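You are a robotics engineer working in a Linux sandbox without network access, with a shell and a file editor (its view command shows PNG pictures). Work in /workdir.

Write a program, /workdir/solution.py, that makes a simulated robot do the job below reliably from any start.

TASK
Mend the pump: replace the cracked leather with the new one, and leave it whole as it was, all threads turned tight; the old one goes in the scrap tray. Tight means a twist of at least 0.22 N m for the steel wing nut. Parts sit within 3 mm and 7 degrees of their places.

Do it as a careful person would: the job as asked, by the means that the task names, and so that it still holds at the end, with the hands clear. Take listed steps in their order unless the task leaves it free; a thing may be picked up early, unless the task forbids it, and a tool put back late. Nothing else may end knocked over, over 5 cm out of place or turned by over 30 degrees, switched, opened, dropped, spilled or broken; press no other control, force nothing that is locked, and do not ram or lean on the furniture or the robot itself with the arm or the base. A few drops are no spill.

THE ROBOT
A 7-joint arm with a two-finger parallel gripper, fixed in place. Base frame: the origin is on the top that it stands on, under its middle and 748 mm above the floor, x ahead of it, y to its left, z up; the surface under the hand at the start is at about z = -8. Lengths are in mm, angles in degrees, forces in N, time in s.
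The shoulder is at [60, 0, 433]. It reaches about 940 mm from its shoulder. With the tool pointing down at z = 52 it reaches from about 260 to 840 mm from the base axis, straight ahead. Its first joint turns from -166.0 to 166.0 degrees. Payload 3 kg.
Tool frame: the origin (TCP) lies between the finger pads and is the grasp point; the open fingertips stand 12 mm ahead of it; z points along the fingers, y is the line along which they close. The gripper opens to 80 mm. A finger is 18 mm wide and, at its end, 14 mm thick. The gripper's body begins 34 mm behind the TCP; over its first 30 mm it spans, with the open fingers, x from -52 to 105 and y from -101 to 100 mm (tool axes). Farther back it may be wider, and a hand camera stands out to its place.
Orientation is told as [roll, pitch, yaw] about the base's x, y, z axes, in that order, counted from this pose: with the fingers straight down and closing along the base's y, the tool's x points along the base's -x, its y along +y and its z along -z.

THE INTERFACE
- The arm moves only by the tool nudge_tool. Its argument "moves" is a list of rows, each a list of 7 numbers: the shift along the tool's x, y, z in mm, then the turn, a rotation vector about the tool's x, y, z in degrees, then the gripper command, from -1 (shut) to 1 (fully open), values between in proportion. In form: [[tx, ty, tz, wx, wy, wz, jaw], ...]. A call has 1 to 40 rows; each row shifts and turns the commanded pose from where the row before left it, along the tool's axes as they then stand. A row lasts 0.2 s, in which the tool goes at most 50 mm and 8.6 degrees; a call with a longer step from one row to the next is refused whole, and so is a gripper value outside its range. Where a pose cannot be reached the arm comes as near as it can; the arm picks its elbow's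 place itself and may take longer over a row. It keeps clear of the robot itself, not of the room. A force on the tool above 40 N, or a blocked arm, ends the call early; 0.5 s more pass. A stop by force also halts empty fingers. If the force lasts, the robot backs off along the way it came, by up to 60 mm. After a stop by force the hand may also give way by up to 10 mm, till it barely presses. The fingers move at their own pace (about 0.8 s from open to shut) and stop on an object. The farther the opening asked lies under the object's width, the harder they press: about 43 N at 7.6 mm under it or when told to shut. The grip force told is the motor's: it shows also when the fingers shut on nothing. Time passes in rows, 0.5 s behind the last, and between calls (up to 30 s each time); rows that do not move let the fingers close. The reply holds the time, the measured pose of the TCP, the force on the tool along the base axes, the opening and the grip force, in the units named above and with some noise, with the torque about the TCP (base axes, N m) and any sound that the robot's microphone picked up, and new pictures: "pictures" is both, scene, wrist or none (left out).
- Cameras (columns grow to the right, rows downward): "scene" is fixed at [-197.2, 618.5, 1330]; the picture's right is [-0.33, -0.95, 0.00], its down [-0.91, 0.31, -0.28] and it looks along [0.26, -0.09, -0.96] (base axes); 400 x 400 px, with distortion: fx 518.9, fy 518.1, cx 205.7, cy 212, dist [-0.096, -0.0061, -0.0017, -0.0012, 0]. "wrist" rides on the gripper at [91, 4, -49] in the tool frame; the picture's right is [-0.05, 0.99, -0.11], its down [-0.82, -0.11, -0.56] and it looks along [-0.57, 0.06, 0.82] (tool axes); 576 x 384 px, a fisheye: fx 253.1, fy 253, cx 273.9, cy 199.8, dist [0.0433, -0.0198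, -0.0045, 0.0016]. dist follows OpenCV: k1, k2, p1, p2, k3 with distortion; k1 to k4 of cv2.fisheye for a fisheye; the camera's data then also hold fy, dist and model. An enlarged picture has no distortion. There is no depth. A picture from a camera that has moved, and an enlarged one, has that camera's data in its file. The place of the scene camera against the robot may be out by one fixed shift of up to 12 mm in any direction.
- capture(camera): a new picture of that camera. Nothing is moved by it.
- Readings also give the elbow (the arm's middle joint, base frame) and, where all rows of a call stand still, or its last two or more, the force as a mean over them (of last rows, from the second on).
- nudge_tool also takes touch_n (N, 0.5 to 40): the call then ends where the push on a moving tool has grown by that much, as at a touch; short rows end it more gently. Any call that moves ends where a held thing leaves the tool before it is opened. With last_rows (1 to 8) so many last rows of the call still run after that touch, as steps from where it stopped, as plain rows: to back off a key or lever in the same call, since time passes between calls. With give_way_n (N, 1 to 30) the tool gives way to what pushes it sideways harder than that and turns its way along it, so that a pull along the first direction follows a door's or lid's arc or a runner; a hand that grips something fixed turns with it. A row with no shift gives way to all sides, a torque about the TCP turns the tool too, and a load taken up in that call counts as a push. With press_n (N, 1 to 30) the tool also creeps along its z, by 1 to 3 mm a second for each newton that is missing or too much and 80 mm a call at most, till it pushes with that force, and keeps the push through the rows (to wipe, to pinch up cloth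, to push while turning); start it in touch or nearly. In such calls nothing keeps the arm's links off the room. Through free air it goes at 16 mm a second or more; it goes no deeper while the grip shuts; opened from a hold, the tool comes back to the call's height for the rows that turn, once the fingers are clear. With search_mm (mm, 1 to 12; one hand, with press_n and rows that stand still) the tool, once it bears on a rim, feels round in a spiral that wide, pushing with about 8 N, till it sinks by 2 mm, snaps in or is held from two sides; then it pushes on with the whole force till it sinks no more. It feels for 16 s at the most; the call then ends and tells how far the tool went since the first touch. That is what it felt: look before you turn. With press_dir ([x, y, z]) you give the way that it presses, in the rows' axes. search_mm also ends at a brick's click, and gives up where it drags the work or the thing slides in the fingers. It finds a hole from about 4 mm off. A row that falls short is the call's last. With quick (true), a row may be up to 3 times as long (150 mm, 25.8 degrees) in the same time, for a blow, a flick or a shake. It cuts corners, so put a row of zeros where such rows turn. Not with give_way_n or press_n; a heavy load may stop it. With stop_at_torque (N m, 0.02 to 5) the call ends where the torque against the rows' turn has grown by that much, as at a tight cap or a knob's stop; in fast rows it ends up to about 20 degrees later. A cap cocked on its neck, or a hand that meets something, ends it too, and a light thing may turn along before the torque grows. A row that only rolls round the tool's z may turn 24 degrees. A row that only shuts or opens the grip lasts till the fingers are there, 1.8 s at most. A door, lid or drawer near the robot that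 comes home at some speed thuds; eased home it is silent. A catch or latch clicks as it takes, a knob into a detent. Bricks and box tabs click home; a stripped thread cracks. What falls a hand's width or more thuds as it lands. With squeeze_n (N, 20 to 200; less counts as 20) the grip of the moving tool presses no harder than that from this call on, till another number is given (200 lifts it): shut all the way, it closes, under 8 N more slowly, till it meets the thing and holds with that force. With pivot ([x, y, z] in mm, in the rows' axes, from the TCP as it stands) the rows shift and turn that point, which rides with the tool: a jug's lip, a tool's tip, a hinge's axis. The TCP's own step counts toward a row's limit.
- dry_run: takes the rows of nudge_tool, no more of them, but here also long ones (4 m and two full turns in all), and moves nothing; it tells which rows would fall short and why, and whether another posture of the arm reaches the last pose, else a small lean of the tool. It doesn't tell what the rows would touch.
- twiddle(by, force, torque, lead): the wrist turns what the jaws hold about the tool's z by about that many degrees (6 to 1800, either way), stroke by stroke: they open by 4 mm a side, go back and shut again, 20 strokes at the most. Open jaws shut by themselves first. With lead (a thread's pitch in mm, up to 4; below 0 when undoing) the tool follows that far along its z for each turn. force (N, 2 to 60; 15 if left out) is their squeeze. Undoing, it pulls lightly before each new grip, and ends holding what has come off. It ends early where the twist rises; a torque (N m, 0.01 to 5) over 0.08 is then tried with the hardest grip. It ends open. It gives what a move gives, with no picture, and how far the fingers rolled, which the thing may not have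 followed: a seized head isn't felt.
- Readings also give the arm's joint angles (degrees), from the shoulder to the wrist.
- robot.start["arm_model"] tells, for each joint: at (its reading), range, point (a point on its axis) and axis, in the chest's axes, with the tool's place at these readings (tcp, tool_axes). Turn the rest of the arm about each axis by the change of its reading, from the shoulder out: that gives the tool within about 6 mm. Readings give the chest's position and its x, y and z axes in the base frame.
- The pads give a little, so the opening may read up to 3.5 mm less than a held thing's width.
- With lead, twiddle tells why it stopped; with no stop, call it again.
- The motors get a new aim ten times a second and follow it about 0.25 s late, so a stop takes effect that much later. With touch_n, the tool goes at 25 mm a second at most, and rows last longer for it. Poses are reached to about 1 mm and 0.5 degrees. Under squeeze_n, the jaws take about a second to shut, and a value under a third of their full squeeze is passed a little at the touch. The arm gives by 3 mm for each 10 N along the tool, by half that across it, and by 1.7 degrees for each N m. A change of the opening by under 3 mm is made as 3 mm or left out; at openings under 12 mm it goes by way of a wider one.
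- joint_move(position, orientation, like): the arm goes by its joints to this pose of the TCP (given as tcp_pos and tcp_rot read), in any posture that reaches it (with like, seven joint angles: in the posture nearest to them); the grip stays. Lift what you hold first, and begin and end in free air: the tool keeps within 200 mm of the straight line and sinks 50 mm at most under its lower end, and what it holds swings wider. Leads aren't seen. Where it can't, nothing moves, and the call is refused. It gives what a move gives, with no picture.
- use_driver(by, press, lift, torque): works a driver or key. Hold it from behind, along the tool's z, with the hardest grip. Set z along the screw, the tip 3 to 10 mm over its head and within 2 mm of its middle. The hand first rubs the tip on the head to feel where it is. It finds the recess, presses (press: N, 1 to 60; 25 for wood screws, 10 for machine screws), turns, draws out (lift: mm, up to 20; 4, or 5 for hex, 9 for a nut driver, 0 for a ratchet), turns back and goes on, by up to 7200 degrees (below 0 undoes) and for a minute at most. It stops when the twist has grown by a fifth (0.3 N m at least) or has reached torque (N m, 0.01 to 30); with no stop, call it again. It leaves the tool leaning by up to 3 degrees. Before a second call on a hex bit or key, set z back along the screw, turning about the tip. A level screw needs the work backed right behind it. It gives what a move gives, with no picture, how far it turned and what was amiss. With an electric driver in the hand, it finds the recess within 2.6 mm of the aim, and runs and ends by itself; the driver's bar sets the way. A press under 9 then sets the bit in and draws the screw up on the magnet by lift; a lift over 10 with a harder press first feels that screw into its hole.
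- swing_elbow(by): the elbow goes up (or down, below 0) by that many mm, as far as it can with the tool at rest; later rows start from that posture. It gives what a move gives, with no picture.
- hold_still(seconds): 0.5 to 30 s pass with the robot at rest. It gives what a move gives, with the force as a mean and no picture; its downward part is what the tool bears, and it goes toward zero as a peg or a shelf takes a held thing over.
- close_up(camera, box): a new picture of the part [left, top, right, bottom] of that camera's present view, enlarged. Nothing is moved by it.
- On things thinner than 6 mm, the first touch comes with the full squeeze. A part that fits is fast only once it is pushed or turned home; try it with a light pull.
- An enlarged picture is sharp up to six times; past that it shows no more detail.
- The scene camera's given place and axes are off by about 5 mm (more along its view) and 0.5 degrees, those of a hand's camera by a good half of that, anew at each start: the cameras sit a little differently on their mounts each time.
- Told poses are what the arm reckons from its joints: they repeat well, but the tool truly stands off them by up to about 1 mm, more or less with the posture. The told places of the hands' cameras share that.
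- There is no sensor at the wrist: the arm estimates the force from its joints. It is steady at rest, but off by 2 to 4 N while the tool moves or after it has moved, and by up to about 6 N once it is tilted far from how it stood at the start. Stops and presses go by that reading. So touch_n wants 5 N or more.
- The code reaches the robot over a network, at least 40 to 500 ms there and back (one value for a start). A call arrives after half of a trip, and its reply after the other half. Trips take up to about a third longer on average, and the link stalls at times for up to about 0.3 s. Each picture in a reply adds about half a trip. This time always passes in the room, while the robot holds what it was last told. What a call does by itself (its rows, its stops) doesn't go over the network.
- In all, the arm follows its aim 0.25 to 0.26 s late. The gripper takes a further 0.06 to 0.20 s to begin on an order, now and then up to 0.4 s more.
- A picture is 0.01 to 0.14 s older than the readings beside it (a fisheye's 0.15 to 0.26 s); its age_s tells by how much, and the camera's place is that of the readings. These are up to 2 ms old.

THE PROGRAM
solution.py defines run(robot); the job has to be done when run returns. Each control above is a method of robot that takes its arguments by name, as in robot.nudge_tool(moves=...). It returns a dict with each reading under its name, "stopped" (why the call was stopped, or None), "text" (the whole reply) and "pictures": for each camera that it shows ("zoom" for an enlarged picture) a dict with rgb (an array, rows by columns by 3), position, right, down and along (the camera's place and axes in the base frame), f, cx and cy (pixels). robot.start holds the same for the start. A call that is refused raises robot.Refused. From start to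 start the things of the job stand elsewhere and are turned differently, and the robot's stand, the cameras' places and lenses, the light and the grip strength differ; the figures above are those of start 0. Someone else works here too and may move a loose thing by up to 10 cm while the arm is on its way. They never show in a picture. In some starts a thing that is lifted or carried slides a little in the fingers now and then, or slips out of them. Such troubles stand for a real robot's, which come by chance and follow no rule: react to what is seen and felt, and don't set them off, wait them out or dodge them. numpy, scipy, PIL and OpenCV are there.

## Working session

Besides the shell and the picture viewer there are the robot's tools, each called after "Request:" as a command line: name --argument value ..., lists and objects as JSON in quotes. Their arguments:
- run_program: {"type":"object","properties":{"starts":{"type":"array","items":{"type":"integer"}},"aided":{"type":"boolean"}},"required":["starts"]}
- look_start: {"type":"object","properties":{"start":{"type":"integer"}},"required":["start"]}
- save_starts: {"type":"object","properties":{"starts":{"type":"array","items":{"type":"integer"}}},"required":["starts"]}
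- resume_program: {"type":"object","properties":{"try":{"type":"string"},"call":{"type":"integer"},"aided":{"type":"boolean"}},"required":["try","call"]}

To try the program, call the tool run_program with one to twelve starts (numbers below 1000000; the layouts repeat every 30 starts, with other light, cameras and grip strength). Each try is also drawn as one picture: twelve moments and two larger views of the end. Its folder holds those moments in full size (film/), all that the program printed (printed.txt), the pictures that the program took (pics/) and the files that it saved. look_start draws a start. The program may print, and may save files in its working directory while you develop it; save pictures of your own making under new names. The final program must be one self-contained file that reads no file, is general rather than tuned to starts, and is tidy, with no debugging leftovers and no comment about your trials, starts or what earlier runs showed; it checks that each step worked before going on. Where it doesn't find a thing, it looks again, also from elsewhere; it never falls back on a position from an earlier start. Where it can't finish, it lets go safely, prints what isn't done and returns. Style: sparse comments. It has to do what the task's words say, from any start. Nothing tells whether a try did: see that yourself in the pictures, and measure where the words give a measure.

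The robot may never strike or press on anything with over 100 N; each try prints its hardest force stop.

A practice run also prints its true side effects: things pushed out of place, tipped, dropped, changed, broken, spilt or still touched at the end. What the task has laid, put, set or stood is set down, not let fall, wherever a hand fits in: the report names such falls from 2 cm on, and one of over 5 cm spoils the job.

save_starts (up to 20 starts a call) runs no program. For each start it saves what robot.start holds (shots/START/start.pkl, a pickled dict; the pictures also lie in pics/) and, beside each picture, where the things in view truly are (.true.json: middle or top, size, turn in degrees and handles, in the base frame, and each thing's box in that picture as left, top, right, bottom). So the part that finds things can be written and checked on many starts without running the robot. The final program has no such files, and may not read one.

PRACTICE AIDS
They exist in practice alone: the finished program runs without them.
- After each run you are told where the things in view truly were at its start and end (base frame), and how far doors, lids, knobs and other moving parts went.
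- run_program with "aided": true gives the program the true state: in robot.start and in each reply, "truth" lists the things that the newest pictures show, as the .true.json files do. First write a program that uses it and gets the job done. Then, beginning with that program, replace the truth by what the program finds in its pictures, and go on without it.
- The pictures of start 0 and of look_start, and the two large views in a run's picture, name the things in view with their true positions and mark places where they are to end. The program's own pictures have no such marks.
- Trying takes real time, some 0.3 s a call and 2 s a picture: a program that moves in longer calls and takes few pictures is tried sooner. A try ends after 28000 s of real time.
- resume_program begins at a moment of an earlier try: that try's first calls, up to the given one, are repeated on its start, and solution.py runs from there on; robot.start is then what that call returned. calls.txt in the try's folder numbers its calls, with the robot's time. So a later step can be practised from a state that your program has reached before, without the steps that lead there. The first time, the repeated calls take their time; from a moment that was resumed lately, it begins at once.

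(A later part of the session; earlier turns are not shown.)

View /workdir/v/scenes0.png

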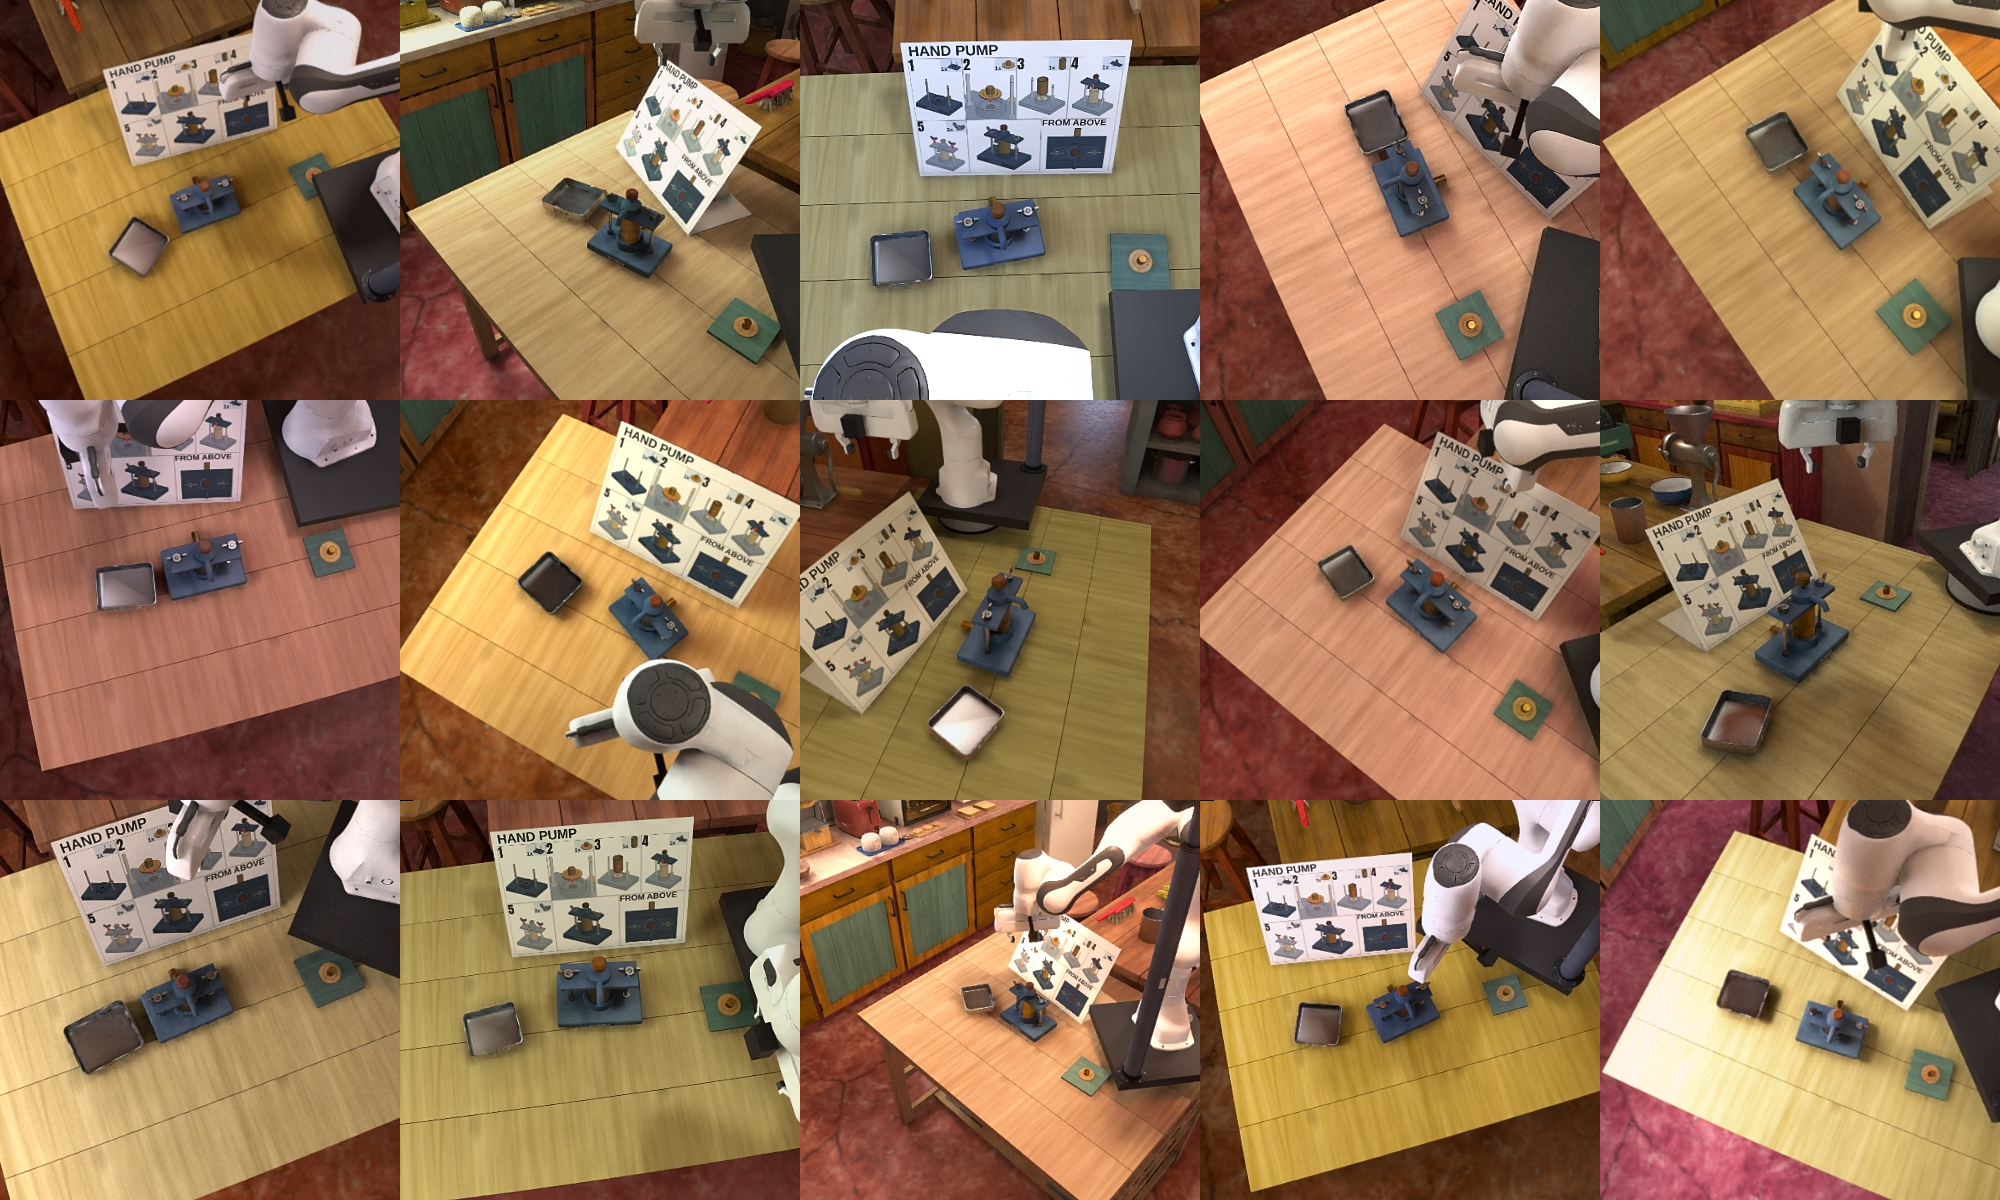

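View /workdir/v/scenes1.png

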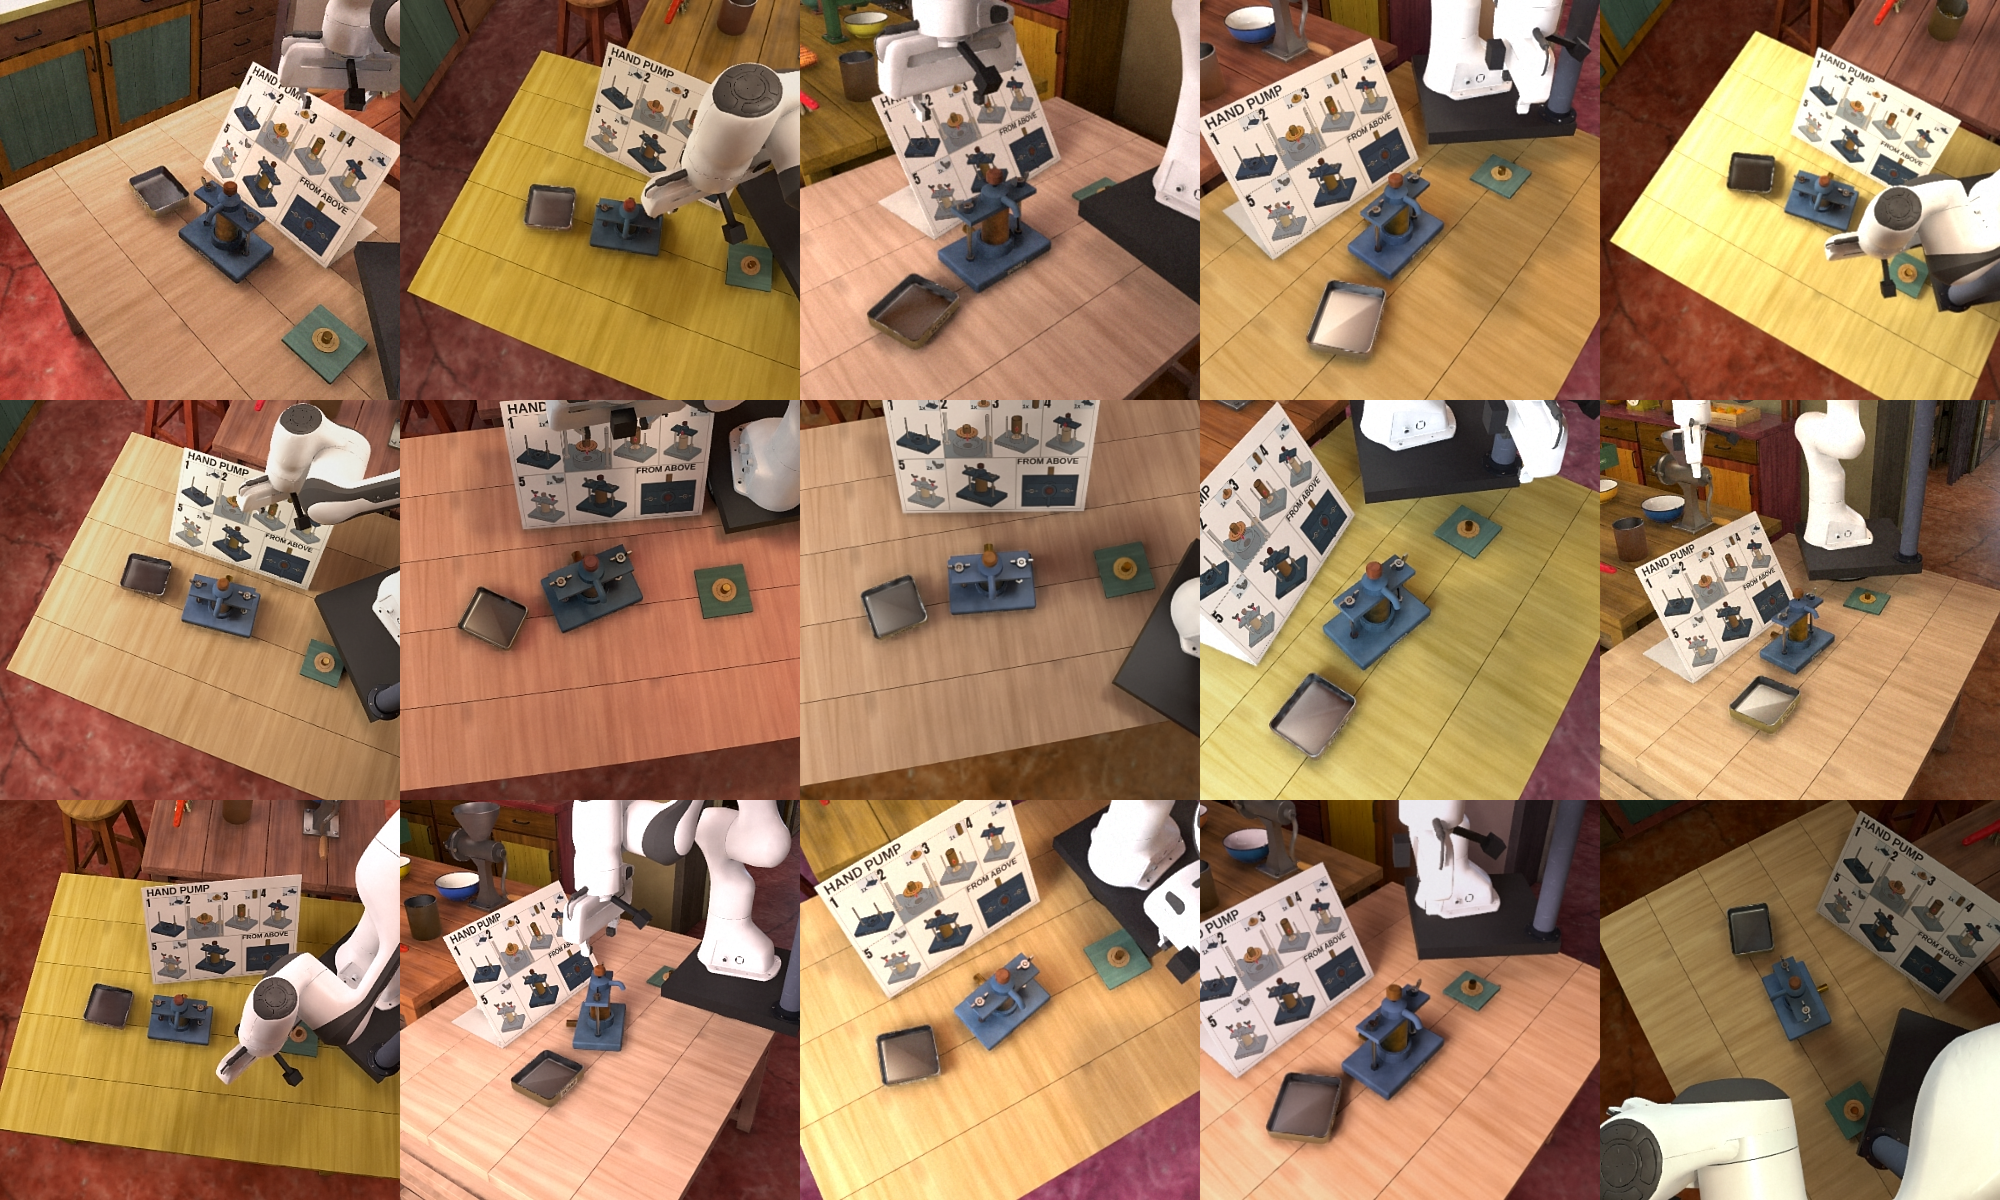

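```bash
cd /workdir; cat > solution.py <<'E'
import numpy as np, cv2
def proj(p,P):
    d=np.array(P,float)-p['position']
    x,y,z=d@p['right'],d@p['down'],d@p['along']
    x/=z;y/=z;r2=x*x+y*y;k=p['dist']
    s=1+k[0]*r2+k[1]*r2*r2
    return p['f']*x*s+p['cx'],p['fy']*y*s+p['cy'],z
def run(robot):
    st=robot.start
    print(st.get('truth'))
    tr=st['truth']
    p=st['pictures']['scene']
    r=robot.capture(camera='scene')
    print(r.keys(), r['text'])
    for t in r['truth']:
        if t['name'] in('hand pump foot','new leather','hand pump leaflet'):
            u,v,z=proj(p,t['centre'])
            h=max(t['size'])*0.62*p['f']/z
            h=max(h,30)
            b=[max(0,u-h),max(0,v-h),min(400,u+h),min(400,v+h)]
            q=robot.close_up(camera='scene',box=[int(x) for x in b])
            print(q['text'],{k:(v if k!='rgb' else v.shape) for k,v in q['pictures']['zoom'].items()})
    if abs(st['tcp_pos'][0]+13.7)<1:
        for b in([100,35,220,125],[215,35,335,125],[100,100,220,190],[215,100,335,190]):
            robot.close_up(camera='scene',box=b)
E
```

```text
(no output)
```

Request:
run_program --starts '[2,9]' --aided true

```text
start 2: the program ran to its end; ended at 3 s after 7 calls; force stops 0; side effects: none; picture: runs/003_start2/film.png
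truly, at the start (base frame, mm): hand pump foot middle [294.0, 424.0, 70.0], turned -80.0 degrees; new leather middle [222.0, 132.0, 19.0], turned -92.0 degrees; brass pump barrel middle [280.0, 421.0, 80.0], turned -80.0 degrees; blue pump head middle [263.0, 418.0, 142.0], turned -80.0 degrees; steel wing nut middle [271.0, 476.0, 139.0], turned -80.0 degrees; steel wing nut middle [290.0, 366.0, 139.0], turned -80.0 degrees; scrap top [233.0, 621.0, 3.0], turned -84.0 degrees
truly, at the end (base frame, mm): hand pump foot middle [294.0, 424.0, 70.0], turned -80.0 degrees; new leather middle [222.0, 132.0, 19.0], turned -92.0 degrees; brass pump barrel middle [280.0, 421.0, 80.0], turned -80.0 degrees; blue pump head middle [263.0, 418.0, 142.0], turned -80.0 degrees; steel wing nut middle [271.0, 476.0, 139.0], turned -80.0 degrees; steel wing nut middle [290.0, 366.0, 139.0], turned -80.0 degrees; scrap top [233.0, 621.0, 3.0], turned -84.0 degrees
[{'name': 'hand pump foot', 'centre': [294.0, 424.0, 70.0], 'size': [173.0, 142.0, 142.0], 'yaw': -80.0, 'tilt': 0, 'foot_top_z': [-1.0, 141.0]}, {'name': 'new leather', 'centre': [222.0, 132.0, 19.0], 'size': [48.0, 48.0, 21.0], 'yaw': -92.0, 'tilt': 0, 'foot_top_z': [9.0, 30.0]}, {'name': 'brass pump barrel', 'centre': [280.0, 421.0, 80.0], 'size': [48.0, 48.0, 77.0], 'yaw': -80.0, 'tilt': 0, 'foot_top_z': [41.0, 118.0]}, {'name': 'blue pump head', 'centre': [263.0, 418.0, 142.0], 'size': [142.0, 87.0, 75.0], 'yaw': -80.0, 'tilt': 0, 'foot_top_z': [105.0, 180.0]}, {'name': 'steel wing nut', 'centre': [271.0, 476.0, 139.0], 'size': [40.0, 17.0, 21.0], 'yaw': -80.0, 'tilt': 0, 'foot_top_z': [128.0, 149.0]}, {'name': 'steel wing nut', 'centre': [290.0, 366.0, 139.0], 'size': [40.0, 17.0, 21.0], 'yaw': -80.0, 'tilt':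 0, 'foot_top_z': [128.0, 149.0]}, {'name': 'scrap', 'top': [233.0, 621.0, 3.0], 'size': [117.0, 101.0], 'yaw': -84.0}]
dict_keys(['stopped', 'text', 'taken', 'truth', 'pictures']) taken
3.70 times; it has an f, cx and cy of its own {'position': array([ -10.1,  405. , 1004.1]), 'right': array([-0.0088, -1.    ,  0.    ]), 'down': array([-0.9427,  0.0083, -0.3334]), 'along': array([ 0.3334, -0.0029, -0.9428]), 'f': 1835.4, 'cx': 241.4, 'cy': 155.9, 'age_s': 0.108, 'rgb': (400, 400, 3)}
6.56 times; it has an f, cx and cy of its own {'position': array([ -10.1,  405. , 1004.1]), 'right': array([-0.0088, -1.    ,  0.    ]), 'down': array([-0.9427,  0.0083, -0.3334]), 'along': array([ 0.3334, -0.0029, -0.9428]), 'f': 3257.8, 'cx': -676.9, 'cy': -142.4, 'age_s': 0.104, 'rgb': (400, 400, 3)}

start 9: the program ran to its end; ended at 2 s after 3 calls; force stops 0; side effects: none; picture: runs/003_start9/film.png
truly, at the start (base frame, mm): hand pump foot middle [73.0, -569.0, 70.0], turned 126.0 degrees; new leather middle [-58.0, -284.0, 12.0], turned 128.0 degrees; brass pump barrel middle [85.0, -560.0, 81.0], turned 126.0 degrees; blue pump head middle [101.0, -548.0, 151.0], turned 126.0 degrees; steel wing nut middle [121.0, -610.0, 147.0], turned 126.0 degrees; steel wing nut middle [48.0, -509.0, 147.0], turned 126.0 degrees; scrap top [264.0, -738.0, -5.0], turned 152.0 degrees
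truly, at the end (base frame, mm): hand pump foot middle [73.0, -569.0, 70.0], turned 126.0 degrees; new leather middle [-58.0, -284.0, 12.0], turned 128.0 degrees; brass pump barrel middle [85.0, -560.0, 81.0], turned 126.0 degrees; blue pump head middle [101.0, -548.0, 151.0], turned 126.0 degrees; steel wing nut middle [121.0, -610.0, 147.0], turned 126.0 degrees; steel wing nut middle [48.0, -509.0, 147.0], turned 126.0 degrees; scrap top [264.0, -738.0, -5.0], turned 152.0 degrees
[{'name': 'hand pump foot', 'centre': [73.0, -569.0, 70.0], 'size': [193.0, 159.0, 158.0], 'yaw': 126.0, 'tilt': 0, 'foot_top_z': [-9.0, 149.0]}, {'name': 'new leather', 'centre': [-58.0, -284.0, 12.0], 'size': [54.0, 54.0, 24.0], 'yaw': 128.0, 'tilt': 0, 'foot_top_z': [0.0, 24.0]}, {'name': 'brass pump barrel', 'centre': [85.0, -560.0, 81.0], 'size': [54.0, 54.0, 86.0], 'yaw': 126.0, 'tilt': 0, 'foot_top_z': [38.0, 124.0]}, {'name': 'blue pump head', 'centre': [101.0, -548.0, 151.0], 'size': [159.0, 97.0, 84.0], 'yaw': 126.0, 'tilt': 0, 'foot_top_z': [109.0, 193.0]}, {'name': 'steel wing nut', 'centre': [121.0, -610.0, 147.0], 'size': [45.0, 19.0, 24.0], 'yaw': 126.0, 'tilt': 0, 'foot_top_z': [135.0, 159.0]}, {'name': 'steel wing nut', 'centre': [48.0, -509.0, 147.0], 'size': [45.0, 19.0, 24.0], 'yaw': 126.0, 'tilt': 0, 'foot_top_z': [135.0, 159.0]}, {'name': 'scrap', 'top': [264.0, -738.0, -5.0], 'size': [116.0, 99.0], 'yaw': 152.0}]
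dict_keys(['stopped', 'text', 'taken', 'truth', 'pictures']) taken
3.73 times; it has an f, cx and cy of its own {'position': array([ 820.5, -765.6,  646.2]), 'right': array([0.2766, 0.961 , 0.    ]), 'down': array([ 0.5371, -0.1546, -0.8292]), 'along': array([-0.7968,  0.2294, -0.5589]), 'f': 1607.9, 'cx': 231.8, 'cy': 123.3, 'age_s': 0.073, 'rgb': (400, 400, 3)}
6.62 times; it has an f, cx and cy of its own {'position': array([ 820.5, -765.6,  646.2]), 'right': array([0.2766, 0.961 , 0.    ]), 'down': array([ 0.5371, -0.1546, -0.8292]), 'along': array([-0.7968,  0.2294, -0.5589]), 'f': 2854.5, 'cx': -337.8, 'cy': 253.0, 'age_s': 0.062, 'rgb': (400, 400, 3)}
```

```bash
cd /workdir; ls runs/003_start2 runs/003_start2/pics runs/003_start9/pics; cat > mont.py <<'E'
import sys
from PIL import Image
out=sys.argv[1]; nc=int(sys.argv[2]); fs=sys.argv[3:]
ims=[Image.open(f).convert('RGB') for f in fs]
w=max(i.width for i in ims);h=max(i.height for i in ims)
W=Image.new('RGB',(w*nc,h*((len(ims)+nc-1)//nc)))
for k,i in enumerate(ims): W.paste(i,((k%nc)*w,(k//nc)*h))
W.save(out)
E
python3 mont.py v/a.png 4 runs/003_start2/pics/*zoom*.png runs/003_start9/pics/*zoom*.png
```

```text
runs/003_start2:
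calls.txt
film
film.png
pics
printed.txt
solution.py

runs/003_start2/pics:
000_scene.json
000_scene.png
000_wrist.json
000_wrist.png
001_scene.json
001_scene.png
002_zoom.json
002_zoom.png
003_zoom.json
003_zoom.png
004_zoom.json
004_zoom.png
005_zoom.json
005_zoom.png
006_zoom.json
006_zoom.png
007_zoom.json
007_zoom.png

runs/003_start9/pics:
000_scene.json
000_scene.png
000_wrist.json
000_wrist.png
001_scene.json
001_scene.png
002_zoom.json
002_zoom.png
003_zoom.json
003_zoom.png
```

View /workdir/v/a.png

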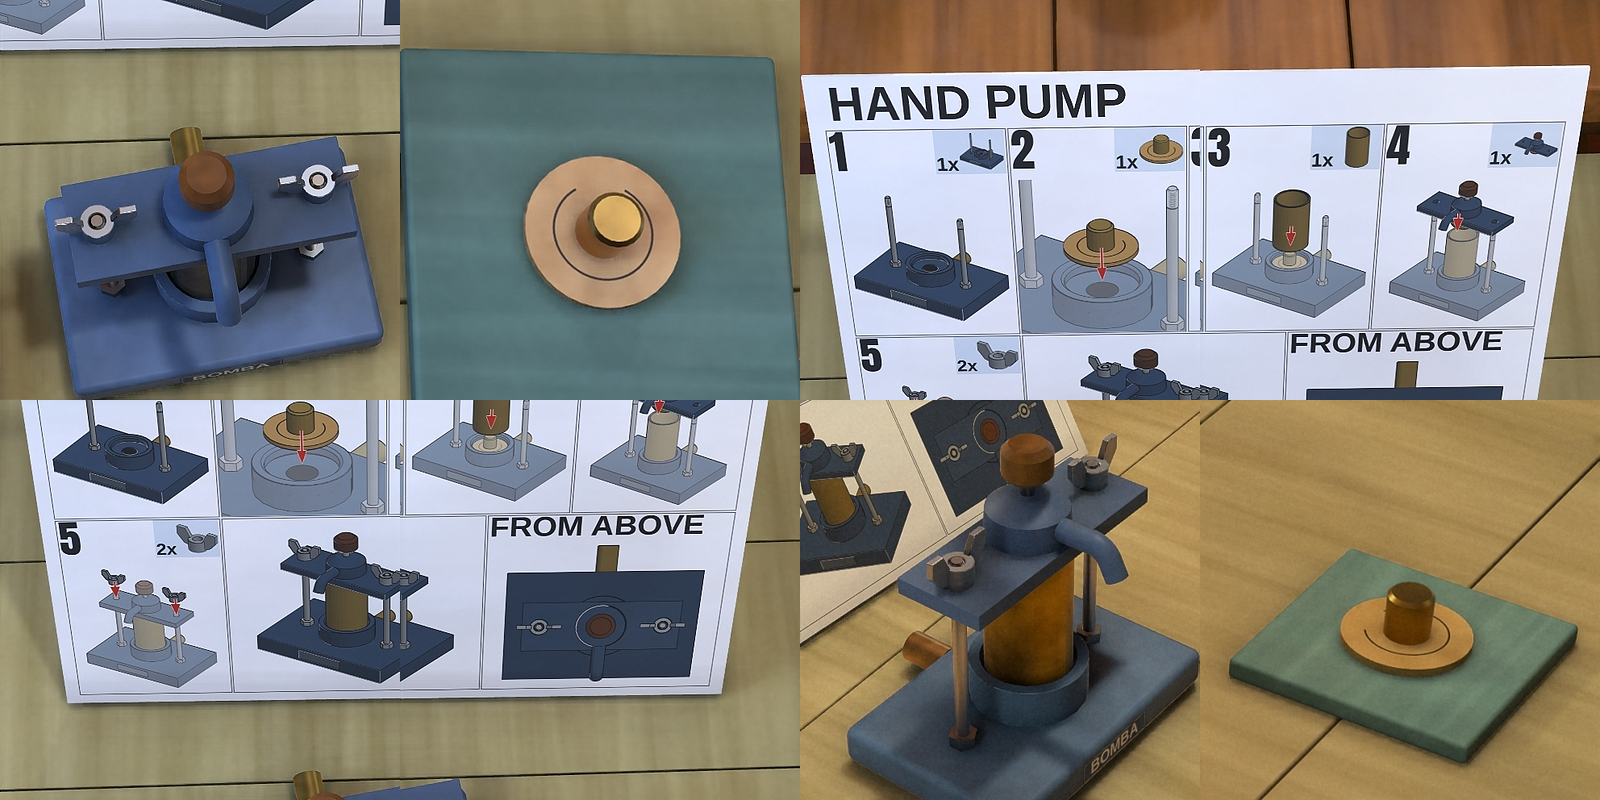

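```bash
cd /workdir; mkdir -p dev; cat > dev/lib0.py <<'E'
import numpy as np, cv2, pickle
from scipy.spatial.transform import Rotation as Rot
R0=np.diag([-1.,1.,-1.])
def rz(a): return Rot.from_euler('z',a,degrees=True).as_matrix()
def down(yaw): return rz(yaw)@R0
def wrap(a,p=360): return (a+p/2)%p-p/2
def proj(p,P):
    d=np.atleast_2d(np.array(P,float))-p['position']
    x,y,z=d@p['right'],d@p['down'],d@p['along']
    m=p.get('model')
    if m=='fisheye':
        k=p['dist'];r=np.hypot(x,y)+1e-9;t=np.arctan2(r,z);t2=t*t
        s=t*(1+t2*(k[0]+t2*(k[1]+t2*(k[2]+t2*k[3]))))/r
        a,b=x*s,y*s
    else:
        a,b=x/z,y/z
        if m=='radial':
            k=p['dist'];r2=a*a+b*b;s=1+r2*(k[0]+r2*(k[1]+r2*k[4]))
            a,b=a*s+2*k[2]*a*b+k[3]*(r2+2*a*a),b*s+k[2]*(r2+2*b*b)+2*k[3]*a*b
    return np.stack([p['f']*a+p['cx'],p.get('fy',p['f'])*b+p['cy']],1)
class Arm:
    def __init__(s,robot):
        s.robot=robot;s.r=robot.start;s.jaw=1.0
    @property
    def p(s): return np.array(s.r['tcp_pos'])
    @property
    def R(s): return Rot.from_euler('xyz',s.r['tcp_rot'],degrees=True).as_matrix()@R0
    @property
    def yaw(s): return s.r['tcp_rot'][2]
    def log(s,tag):
        r=s.r
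        extra=[l for l in r['text'].split('\n') if not l.startswith(('clock','tcp_','force:','wrist_torque','opening','grip_force','joint angles','elbow','chest'))]
        print(tag,'t',r['clock'],'p',r['tcp_pos'],'r',r['tcp_rot'],'F',r['force'],'T',r['wrist_torque'],'o',r['opening'],'g',r['grip_force'],'j7',r['joint angles'][6],extra)
    def rows(s,rows,**k):
        s.r=s.robot.nudge_tool(moves=[[float(x) for x in r] for r in rows],**k);return s.r
    def turn_for(s,p,yaw):
        daz=wrap(np.degrees(np.arctan2(p[1],p[0]-60)-np.arctan2(s.p[1],s.p[0]-60)))
        d=wrap(yaw-s.yaw)
        j7=s.r['joint angles'][6]+daz
        return min((d-360,d,d+360),key=lambda t:abs(j7-t+45))
    def go(s,p,yaw=None,step=45,tilt=None,tail=0,**k):
        p=np.array(p,float);p0=s.p;Rc=s.R
        if yaw is None: yaw=s.yaw
        turn=s.turn_for(p,yaw)
        T0=Rot.from_matrix(Rc@down(s.yaw).T).as_rotvec();T1=np.zeros(3) if tilt is None else np.radians(tilt)
        n=int(max(1,np.ceil(np.linalg.norm(p-p0)/step),np.ceil((abs(turn)+np.degrees(np.linalg.norm(T1-T0)))/8.3)))
        rows=[];y0=s.yaw
        for i in range(1,n+1):
            Rn=Rot.from_rotvec(T0+(T1-T0)*i/n).as_matrix()@down(y0+turn*i/n)
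            rows.append([*(Rc.T@(p-p0)/n),*np.degrees(Rot.from_matrix(Rc.T@Rn).as_rotvec()),s.jaw]);Rc=Rn
        rows+=[[0]*6+[s.jaw]]*tail
        for i in range(0,len(rows),40):
            s.rows(rows[i:i+40],**k)
            if s.r['stopped']:break
        return s.r
    def grip(s,w,**k):
        s.jaw=max(-1,min(1,w/40-1));return s.rows([[0]*6+[s.jaw]],**k)
    def zoom(s,P,rad):
        w=s.robot.capture(camera='wrist');s.truth=w.get('truth');w=w['pictures']['wrist']
        u,v=proj(w,P)[0];h=max(32,rad*w['f']/np.linalg.norm(np.array(P)-w['position']))
        b=[max(0,u-1.5*h),max(0,v-h),min(576,u+1.5*h),min(384,v+h)]
        return s.robot.close_up(camera='wrist',box=[int(x) for x in b])['pictures']['zoom']
    def szoom(s,P,rad):
        w=s.scene
        u,v=proj(w,P)[0];h=max(33,rad*w['f']/np.linalg.norm(np.array(P)-w['position']))
        b=[max(0,u-h),max(0,v-h),min(400,u+h),min(400,v+h)]
        q=s.robot.close_up(camera='scene',box=[int(x) for x in b]);s.truth=q.get('truth')
        return q['pictures']['zoom']
def things(tr,n): return [t for t in tr if t['name']==n]
E
cat > dev/e1.py <<'E'
def run(robot):
    a=Arm(robot);tr=robot.start['truth']
    b=things(tr,'brass pump barrel')[0];c=np.array(b['centre']);yaw=b['yaw']
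    Rp=rz(yaw)
    a.go([*a.p[:2],400]);a.log('up')
    a.go([*c[:2],400],yaw+90);a.log('over')
    for cy,off,z,tilt in((90,(0,0),330,None),(90,(0,-60),250,None),(90,(0,60),300,None),(180,(0,0),270,None),(0,(0,0),270,None),(90,(0,-150),270,None),(90,(0,-150),150,(45,0,0))):
        t=None if tilt is None else Rp@np.array(tilt)
        P=[*(c+Rp@[*off,0])[:2],z]
        a.go(P,yaw+cy,tilt=t);a.log('view %s'%np.round(P,1))
        a.rows([[0]*6+[1]]);a.log('  still')
        z=a.zoom([*c[:2],110],120)
        print({k:v for k,v in z.items() if k!='rgb'})
        for n in things(tr,'steel wing nut'): a.zoom(n['centre'],28)
E
cat dev/lib0.py dev/e1.py > solution.py
```

```text
(no output)
```

Request:
run_program --starts '[8]' --aided true

```text
start 8: the program ran to its end; ended at 41 s after 58 calls; force stops 0; side effects: none; picture: runs/004_start8/film.png
truly, at the start (base frame, mm): hand pump foot middle [386.0, -312.0, 73.0], turned 123.0 degrees; new leather middle [251.0, -19.0, 14.0], turned 130.0 degrees; brass pump barrel middle [399.0, -304.0, 85.0], turned 123.0 degrees; blue pump head middle [415.0, -293.0, 155.0], turned 123.0 degrees; steel wing nut middle [433.0, -357.0, 151.0], turned 123.0 degrees; steel wing nut middle [365.0, -251.0, 151.0], turned 123.0 degrees; scrap top [585.0, -452.0, -2.0], turned 111.0 degrees; hand pump leaflet middle [214.0, -438.0, 126.0], turned 132.0 degrees
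truly, at the end (base frame, mm): hand pump foot middle [386.0, -312.0, 73.0], turned 123.0 degrees; new leather middle [251.0, -19.0, 14.0], turned 130.0 degrees; brass pump barrel middle [399.0, -304.0, 85.0], turned 123.0 degrees; blue pump head middle [415.0, -293.0, 155.0], turned 123.0 degrees; steel wing nut middle [433.0, -357.0, 151.0], turned 123.0 degrees; steel wing nut middle [365.0, -251.0, 151.0], turned 123.0 degrees; scrap top [585.0, -452.0, -2.0], turned 111.0 degrees; scrap tray middle [585.0, -452.0, 8.0], turned 111.0 degrees; spares board middle [251.0, -19.0, -2.0], turned 130.0 degrees; hand pump leaflet middle [214.0, -438.0, 126.0], turned 132.0 degrees
 a turn about the tool's z of: [100.0, -220.0]"]
  still t 18.5 p [398.6, -304.3, 269.8] r [0.1, 0.0, -57.3] F [-1.0, -0.5, 0.1] T [-0.03, -0.42, 0.19] o 79.9 g 0.0 j7 15.4 ['mean force: [-1.02, -0.48, 0.2]', "joints allow a turn about the tool's z of: [100.0, -220.0]"]
{'position': array([ 352.8, -221.3,  323.5]), 'right': array([0.8286, 0.5571, 0.0554]), 'down': array([ 0.4163, -0.6794,  0.6044]), 'along': array([ 0.3743, -0.4777, -0.7948]), 'f': 224.8, 'cx': 346.2, 'cy': 389.8, 'age_s': 0.229}
view [ 399. -304.  270.] t 24.8 p [399.0, -304.5, 269.8] r [-0.1, 0.1, 123.3] F [-0.7, 0.2, -1.2] T [-0.09, -0.25, 0.03] o 79.9 g 0.2 j7 -165.2 ["joints allow a turn about the tool's z of: [280.0, -40.0]"]
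  still t 25.6 p [399.0, -304.5, 269.7] r [-0.1, 0.1, 123.2] F [-0.6, 0.2, -1.2] T [-0.09, -0.25, 0.03] o 79.9 g 0.1 j7 -165.1 ['mean force: [-0.68, 0.17, -1.23]', "joints allow a turn about the tool's z of: [280.0, -40.0]"]
{'position': array([ 445.6, -386.7,  323.2]), 'right': array([-0.8244, -0.5634,  0.0537]), 'down': array([-0.4221,  0.6751,  0.605 ]), 'along': array([-0.3771,  0.4761, -0.7944]), 'f': 224.0, 'cx': 345.0, 'cy': 389.4, 'age_s': 0.235}
view [ 524.8 -222.3  270. ] t 34.4 p [525.2, -222.1, 270.4] r [-0.3, 0.3, -147.3] F [-0.4, 0.6, -0.8] T [-0.17, -0.21, 0.09] o 79.9 g 0.0 j7 118.8 ["joints allow a turn about the tool's z of: [0.0, -330.0]"]
  still t 35.2 p [525.2, -222.1, 270.4] r [-0.3, 0.2, -147.2] F [-0.4, 0.4, -0.8] T [-0.16, -0.23, 0.08] o 79.9 g 0.0 j7 118.7 ['mean force: [-0.34, 0.44, -0.83]', "joints allow a turn about the tool's z of: [0.0, -330.0]"]
{'position': array([ 608.1, -176. ,  324.1]), 'right': array([ 0.5587, -0.8278,  0.0498]), 'down': array([-0.6775, -0.4209,  0.6031]), 'along': array([-0.4783, -0.3707, -0.7961]), 'f': 412.1, 'cx': 332.4, 'cy': 173.6, 'age_s': 0.218}
view [ 524.8 -222.3  150. ] t 38.4 p [524.7, -222.0, 149.7] r [0.1, -45.3, -146.8] F [-0.4, 0.4, 0.3] T [-0.08, -0.13, 0.19] o 79.9 g 0.0 j7 118.6 ["joints allow a turn about the tool's z of: [20.0, -360.0]"]
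  still t 39.3 p [524.4, -221.9, 149.6] r [0.1, -45.2, -146.8] F [-0.5, 0.3, 0.5] T [-0.04, -0.16, 0.18] o 79.9 g 0.1 j7 118.6 ['mean force: [-0.46, 0.34, 0.52]', "joints allow a turn about the tool's z of: [20.0, -360.0]"]
{'position': array([ 615.2, -169.7,  120.3]), 'right': array([ 0.5929, -0.8049,  0.0245]), 'down': array([-0.1192, -0.0577,  0.9912]), 'along': array([-0.7964, -0.5905, -0.1302]), 'f': 293.8, 'cx': 337.0, 'cy': 242.6, 'age_s': 0.242}
```

```bash
cd /workdir; head -c 2500 runs/004_start8/printed.txt | cut -c1-220; cat runs/004_start8/calls.txt | head -12 | cut -c1-200; f=(runs/004_start8/pics/*zoom*.png); python3 mont.py v/a.png 3 ${f[0]} ${f[1]} ${f[2]} ${f[3]} ${f[4]} ${f[5]} ${f[6]} ${f[7]} ${f[10]} ${f[18]} ${f[19]} ${f[20]}
```

```text
up t 1.0 p [245.9, -446.1, 399.9] r [0.0, 0.0, 0.0] F [-1.5, 0.2, -0.1] T [0.03, -0.43, -0.02] o 79.9 g 0.0 j7 -67.1 ["joints allow a turn about the tool's z of: [190.0, -140.0]"]
over t 5.2 p [399.2, -304.2, 399.6] r [-0.2, 0.1, -147.3] F [-0.1, 0.6, -0.7] T [-0.05, -0.33, 0.0] o 79.9 g 0.1 j7 99.3 ["joints allow a turn about the tool's z of: [20.0, -320.0]"]
view [ 399. -304.  330.] t 6.2 p [398.9, -304.3, 330.4] r [0.2, -0.2, -146.6] F [0.4, -0.2, 0.2] T [0.12, -0.09, -0.04] o 79.9 g 0.0 j7 101.1 ["joints allow a turn about the tool's z of: [20.0, -310.0]"]
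  still t 7.1 p [399.0, -304.2, 330.0] r [0.2, -0.2, -146.6] F [0.3, -0.2, -0.1] T [0.16, -0.09, 0.0] o 79.9 g 0.0 j7 101.1 ['mean force: [0.36, -0.22, -0.09]', "joints allow a turn about the tool's z of: [20.0, -310.0]"
{'position': array([ 481.3, -256.6,  383.5]), 'right': array([ 0.5674, -0.8214,  0.0576]), 'down': array([-0.672 , -0.4215,  0.6089]), 'along': array([-0.4759, -0.3842, -0.7911]), 'f': 318.4, 'cx': 343.1, 'cy': 445.5, 'a
view [ 449.3 -271.3  250. ] t 9.5 p [449.6, -271.5, 250.5] r [0.0, 0.2, -147.2] F [-0.7, -0.1, 1.0] T [-0.09, -0.21, 0.22] o 79.9 g 0.0 j7 116.3 ["joints allow a turn about the tool's z of: [0.0, -360.0]"]
  still t 10.4 p [449.8, -271.3, 250.4] r [0.0, 0.3, -147.3] F [-0.6, 0.6, 0.8] T [-0.12, -0.24, 0.21] o 79.9 g 0.1 j7 116.2 ['mean force: [-0.54, 0.57, 0.8]', "joints allow a turn about the tool's z of: [0.0, -360.0]"]
{'position': array([ 532.4, -225.1,  304.8]), 'right': array([ 0.5572, -0.8286,  0.0543]), 'down': array([-0.6807, -0.4183,  0.6013]), 'along': array([-0.4756, -0.372 , -0.7971]), 'f': 292.8, 'cx': 336.2, 'cy': 274.2, 'a
view [ 348.7 -336.7  300. ] t 12.8 p [348.5, -337.1, 300.8] r [0.1, 0.0, -146.6] F [0.1, 0.5, -1.0] T [0.03, -0.16, 0.07] o 79.9 g 0.1 j7 94.6 ["joints allow a turn about the tool's z of: [20.0, -300.0]"]
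  still t 13.6 p [348.5, -337.1, 300.8] r [0.1, -0.3, -146.7] F [0.2, 0.4, -0.9] T [0.05, -0.16, 0.08] o 79.9 g 0.1 j7 95.0 ['mean force: [0.22, 0.4, -0.95]', "joints allow a turn about the tool's z of: [20.0, -300.0]"]
{'position': array([ 431.2, -289.9,  353.8]), 'right': array([ 0.5662, -0.8224,  0.056 ]), 'down': array([-0.6719, -0.4211,  0.6093]), 'along': array([-0.4775, -0.3826, -0.7909]), 'f': 246.3, 'cx': 346.5, 'cy': 443.6, 'a
view [ 399. -304.  270.] t 17.7 p [398.7, -304.3, 269.7] r [0.1, 0.0, -57.0] F [-1.1, -0.5, 0.2] T [-0.03, -0.42, 0.19] o 79.9 g 0.1 j7 15.2 ["joints allow a 
1 1.0 s nudge_tool
2 5.2 s nudge_tool
3 6.2 s nudge_tool
4 7.1 s nudge_tool
5 7.2 s capture
6 7.4 s close_up
7 7.6 s capture
8 7.8 s close_up
9 8.0 s capture
10 8.2 s close_up
11 9.5 s nudge_tool
12 10.4 s nudge_tool
```

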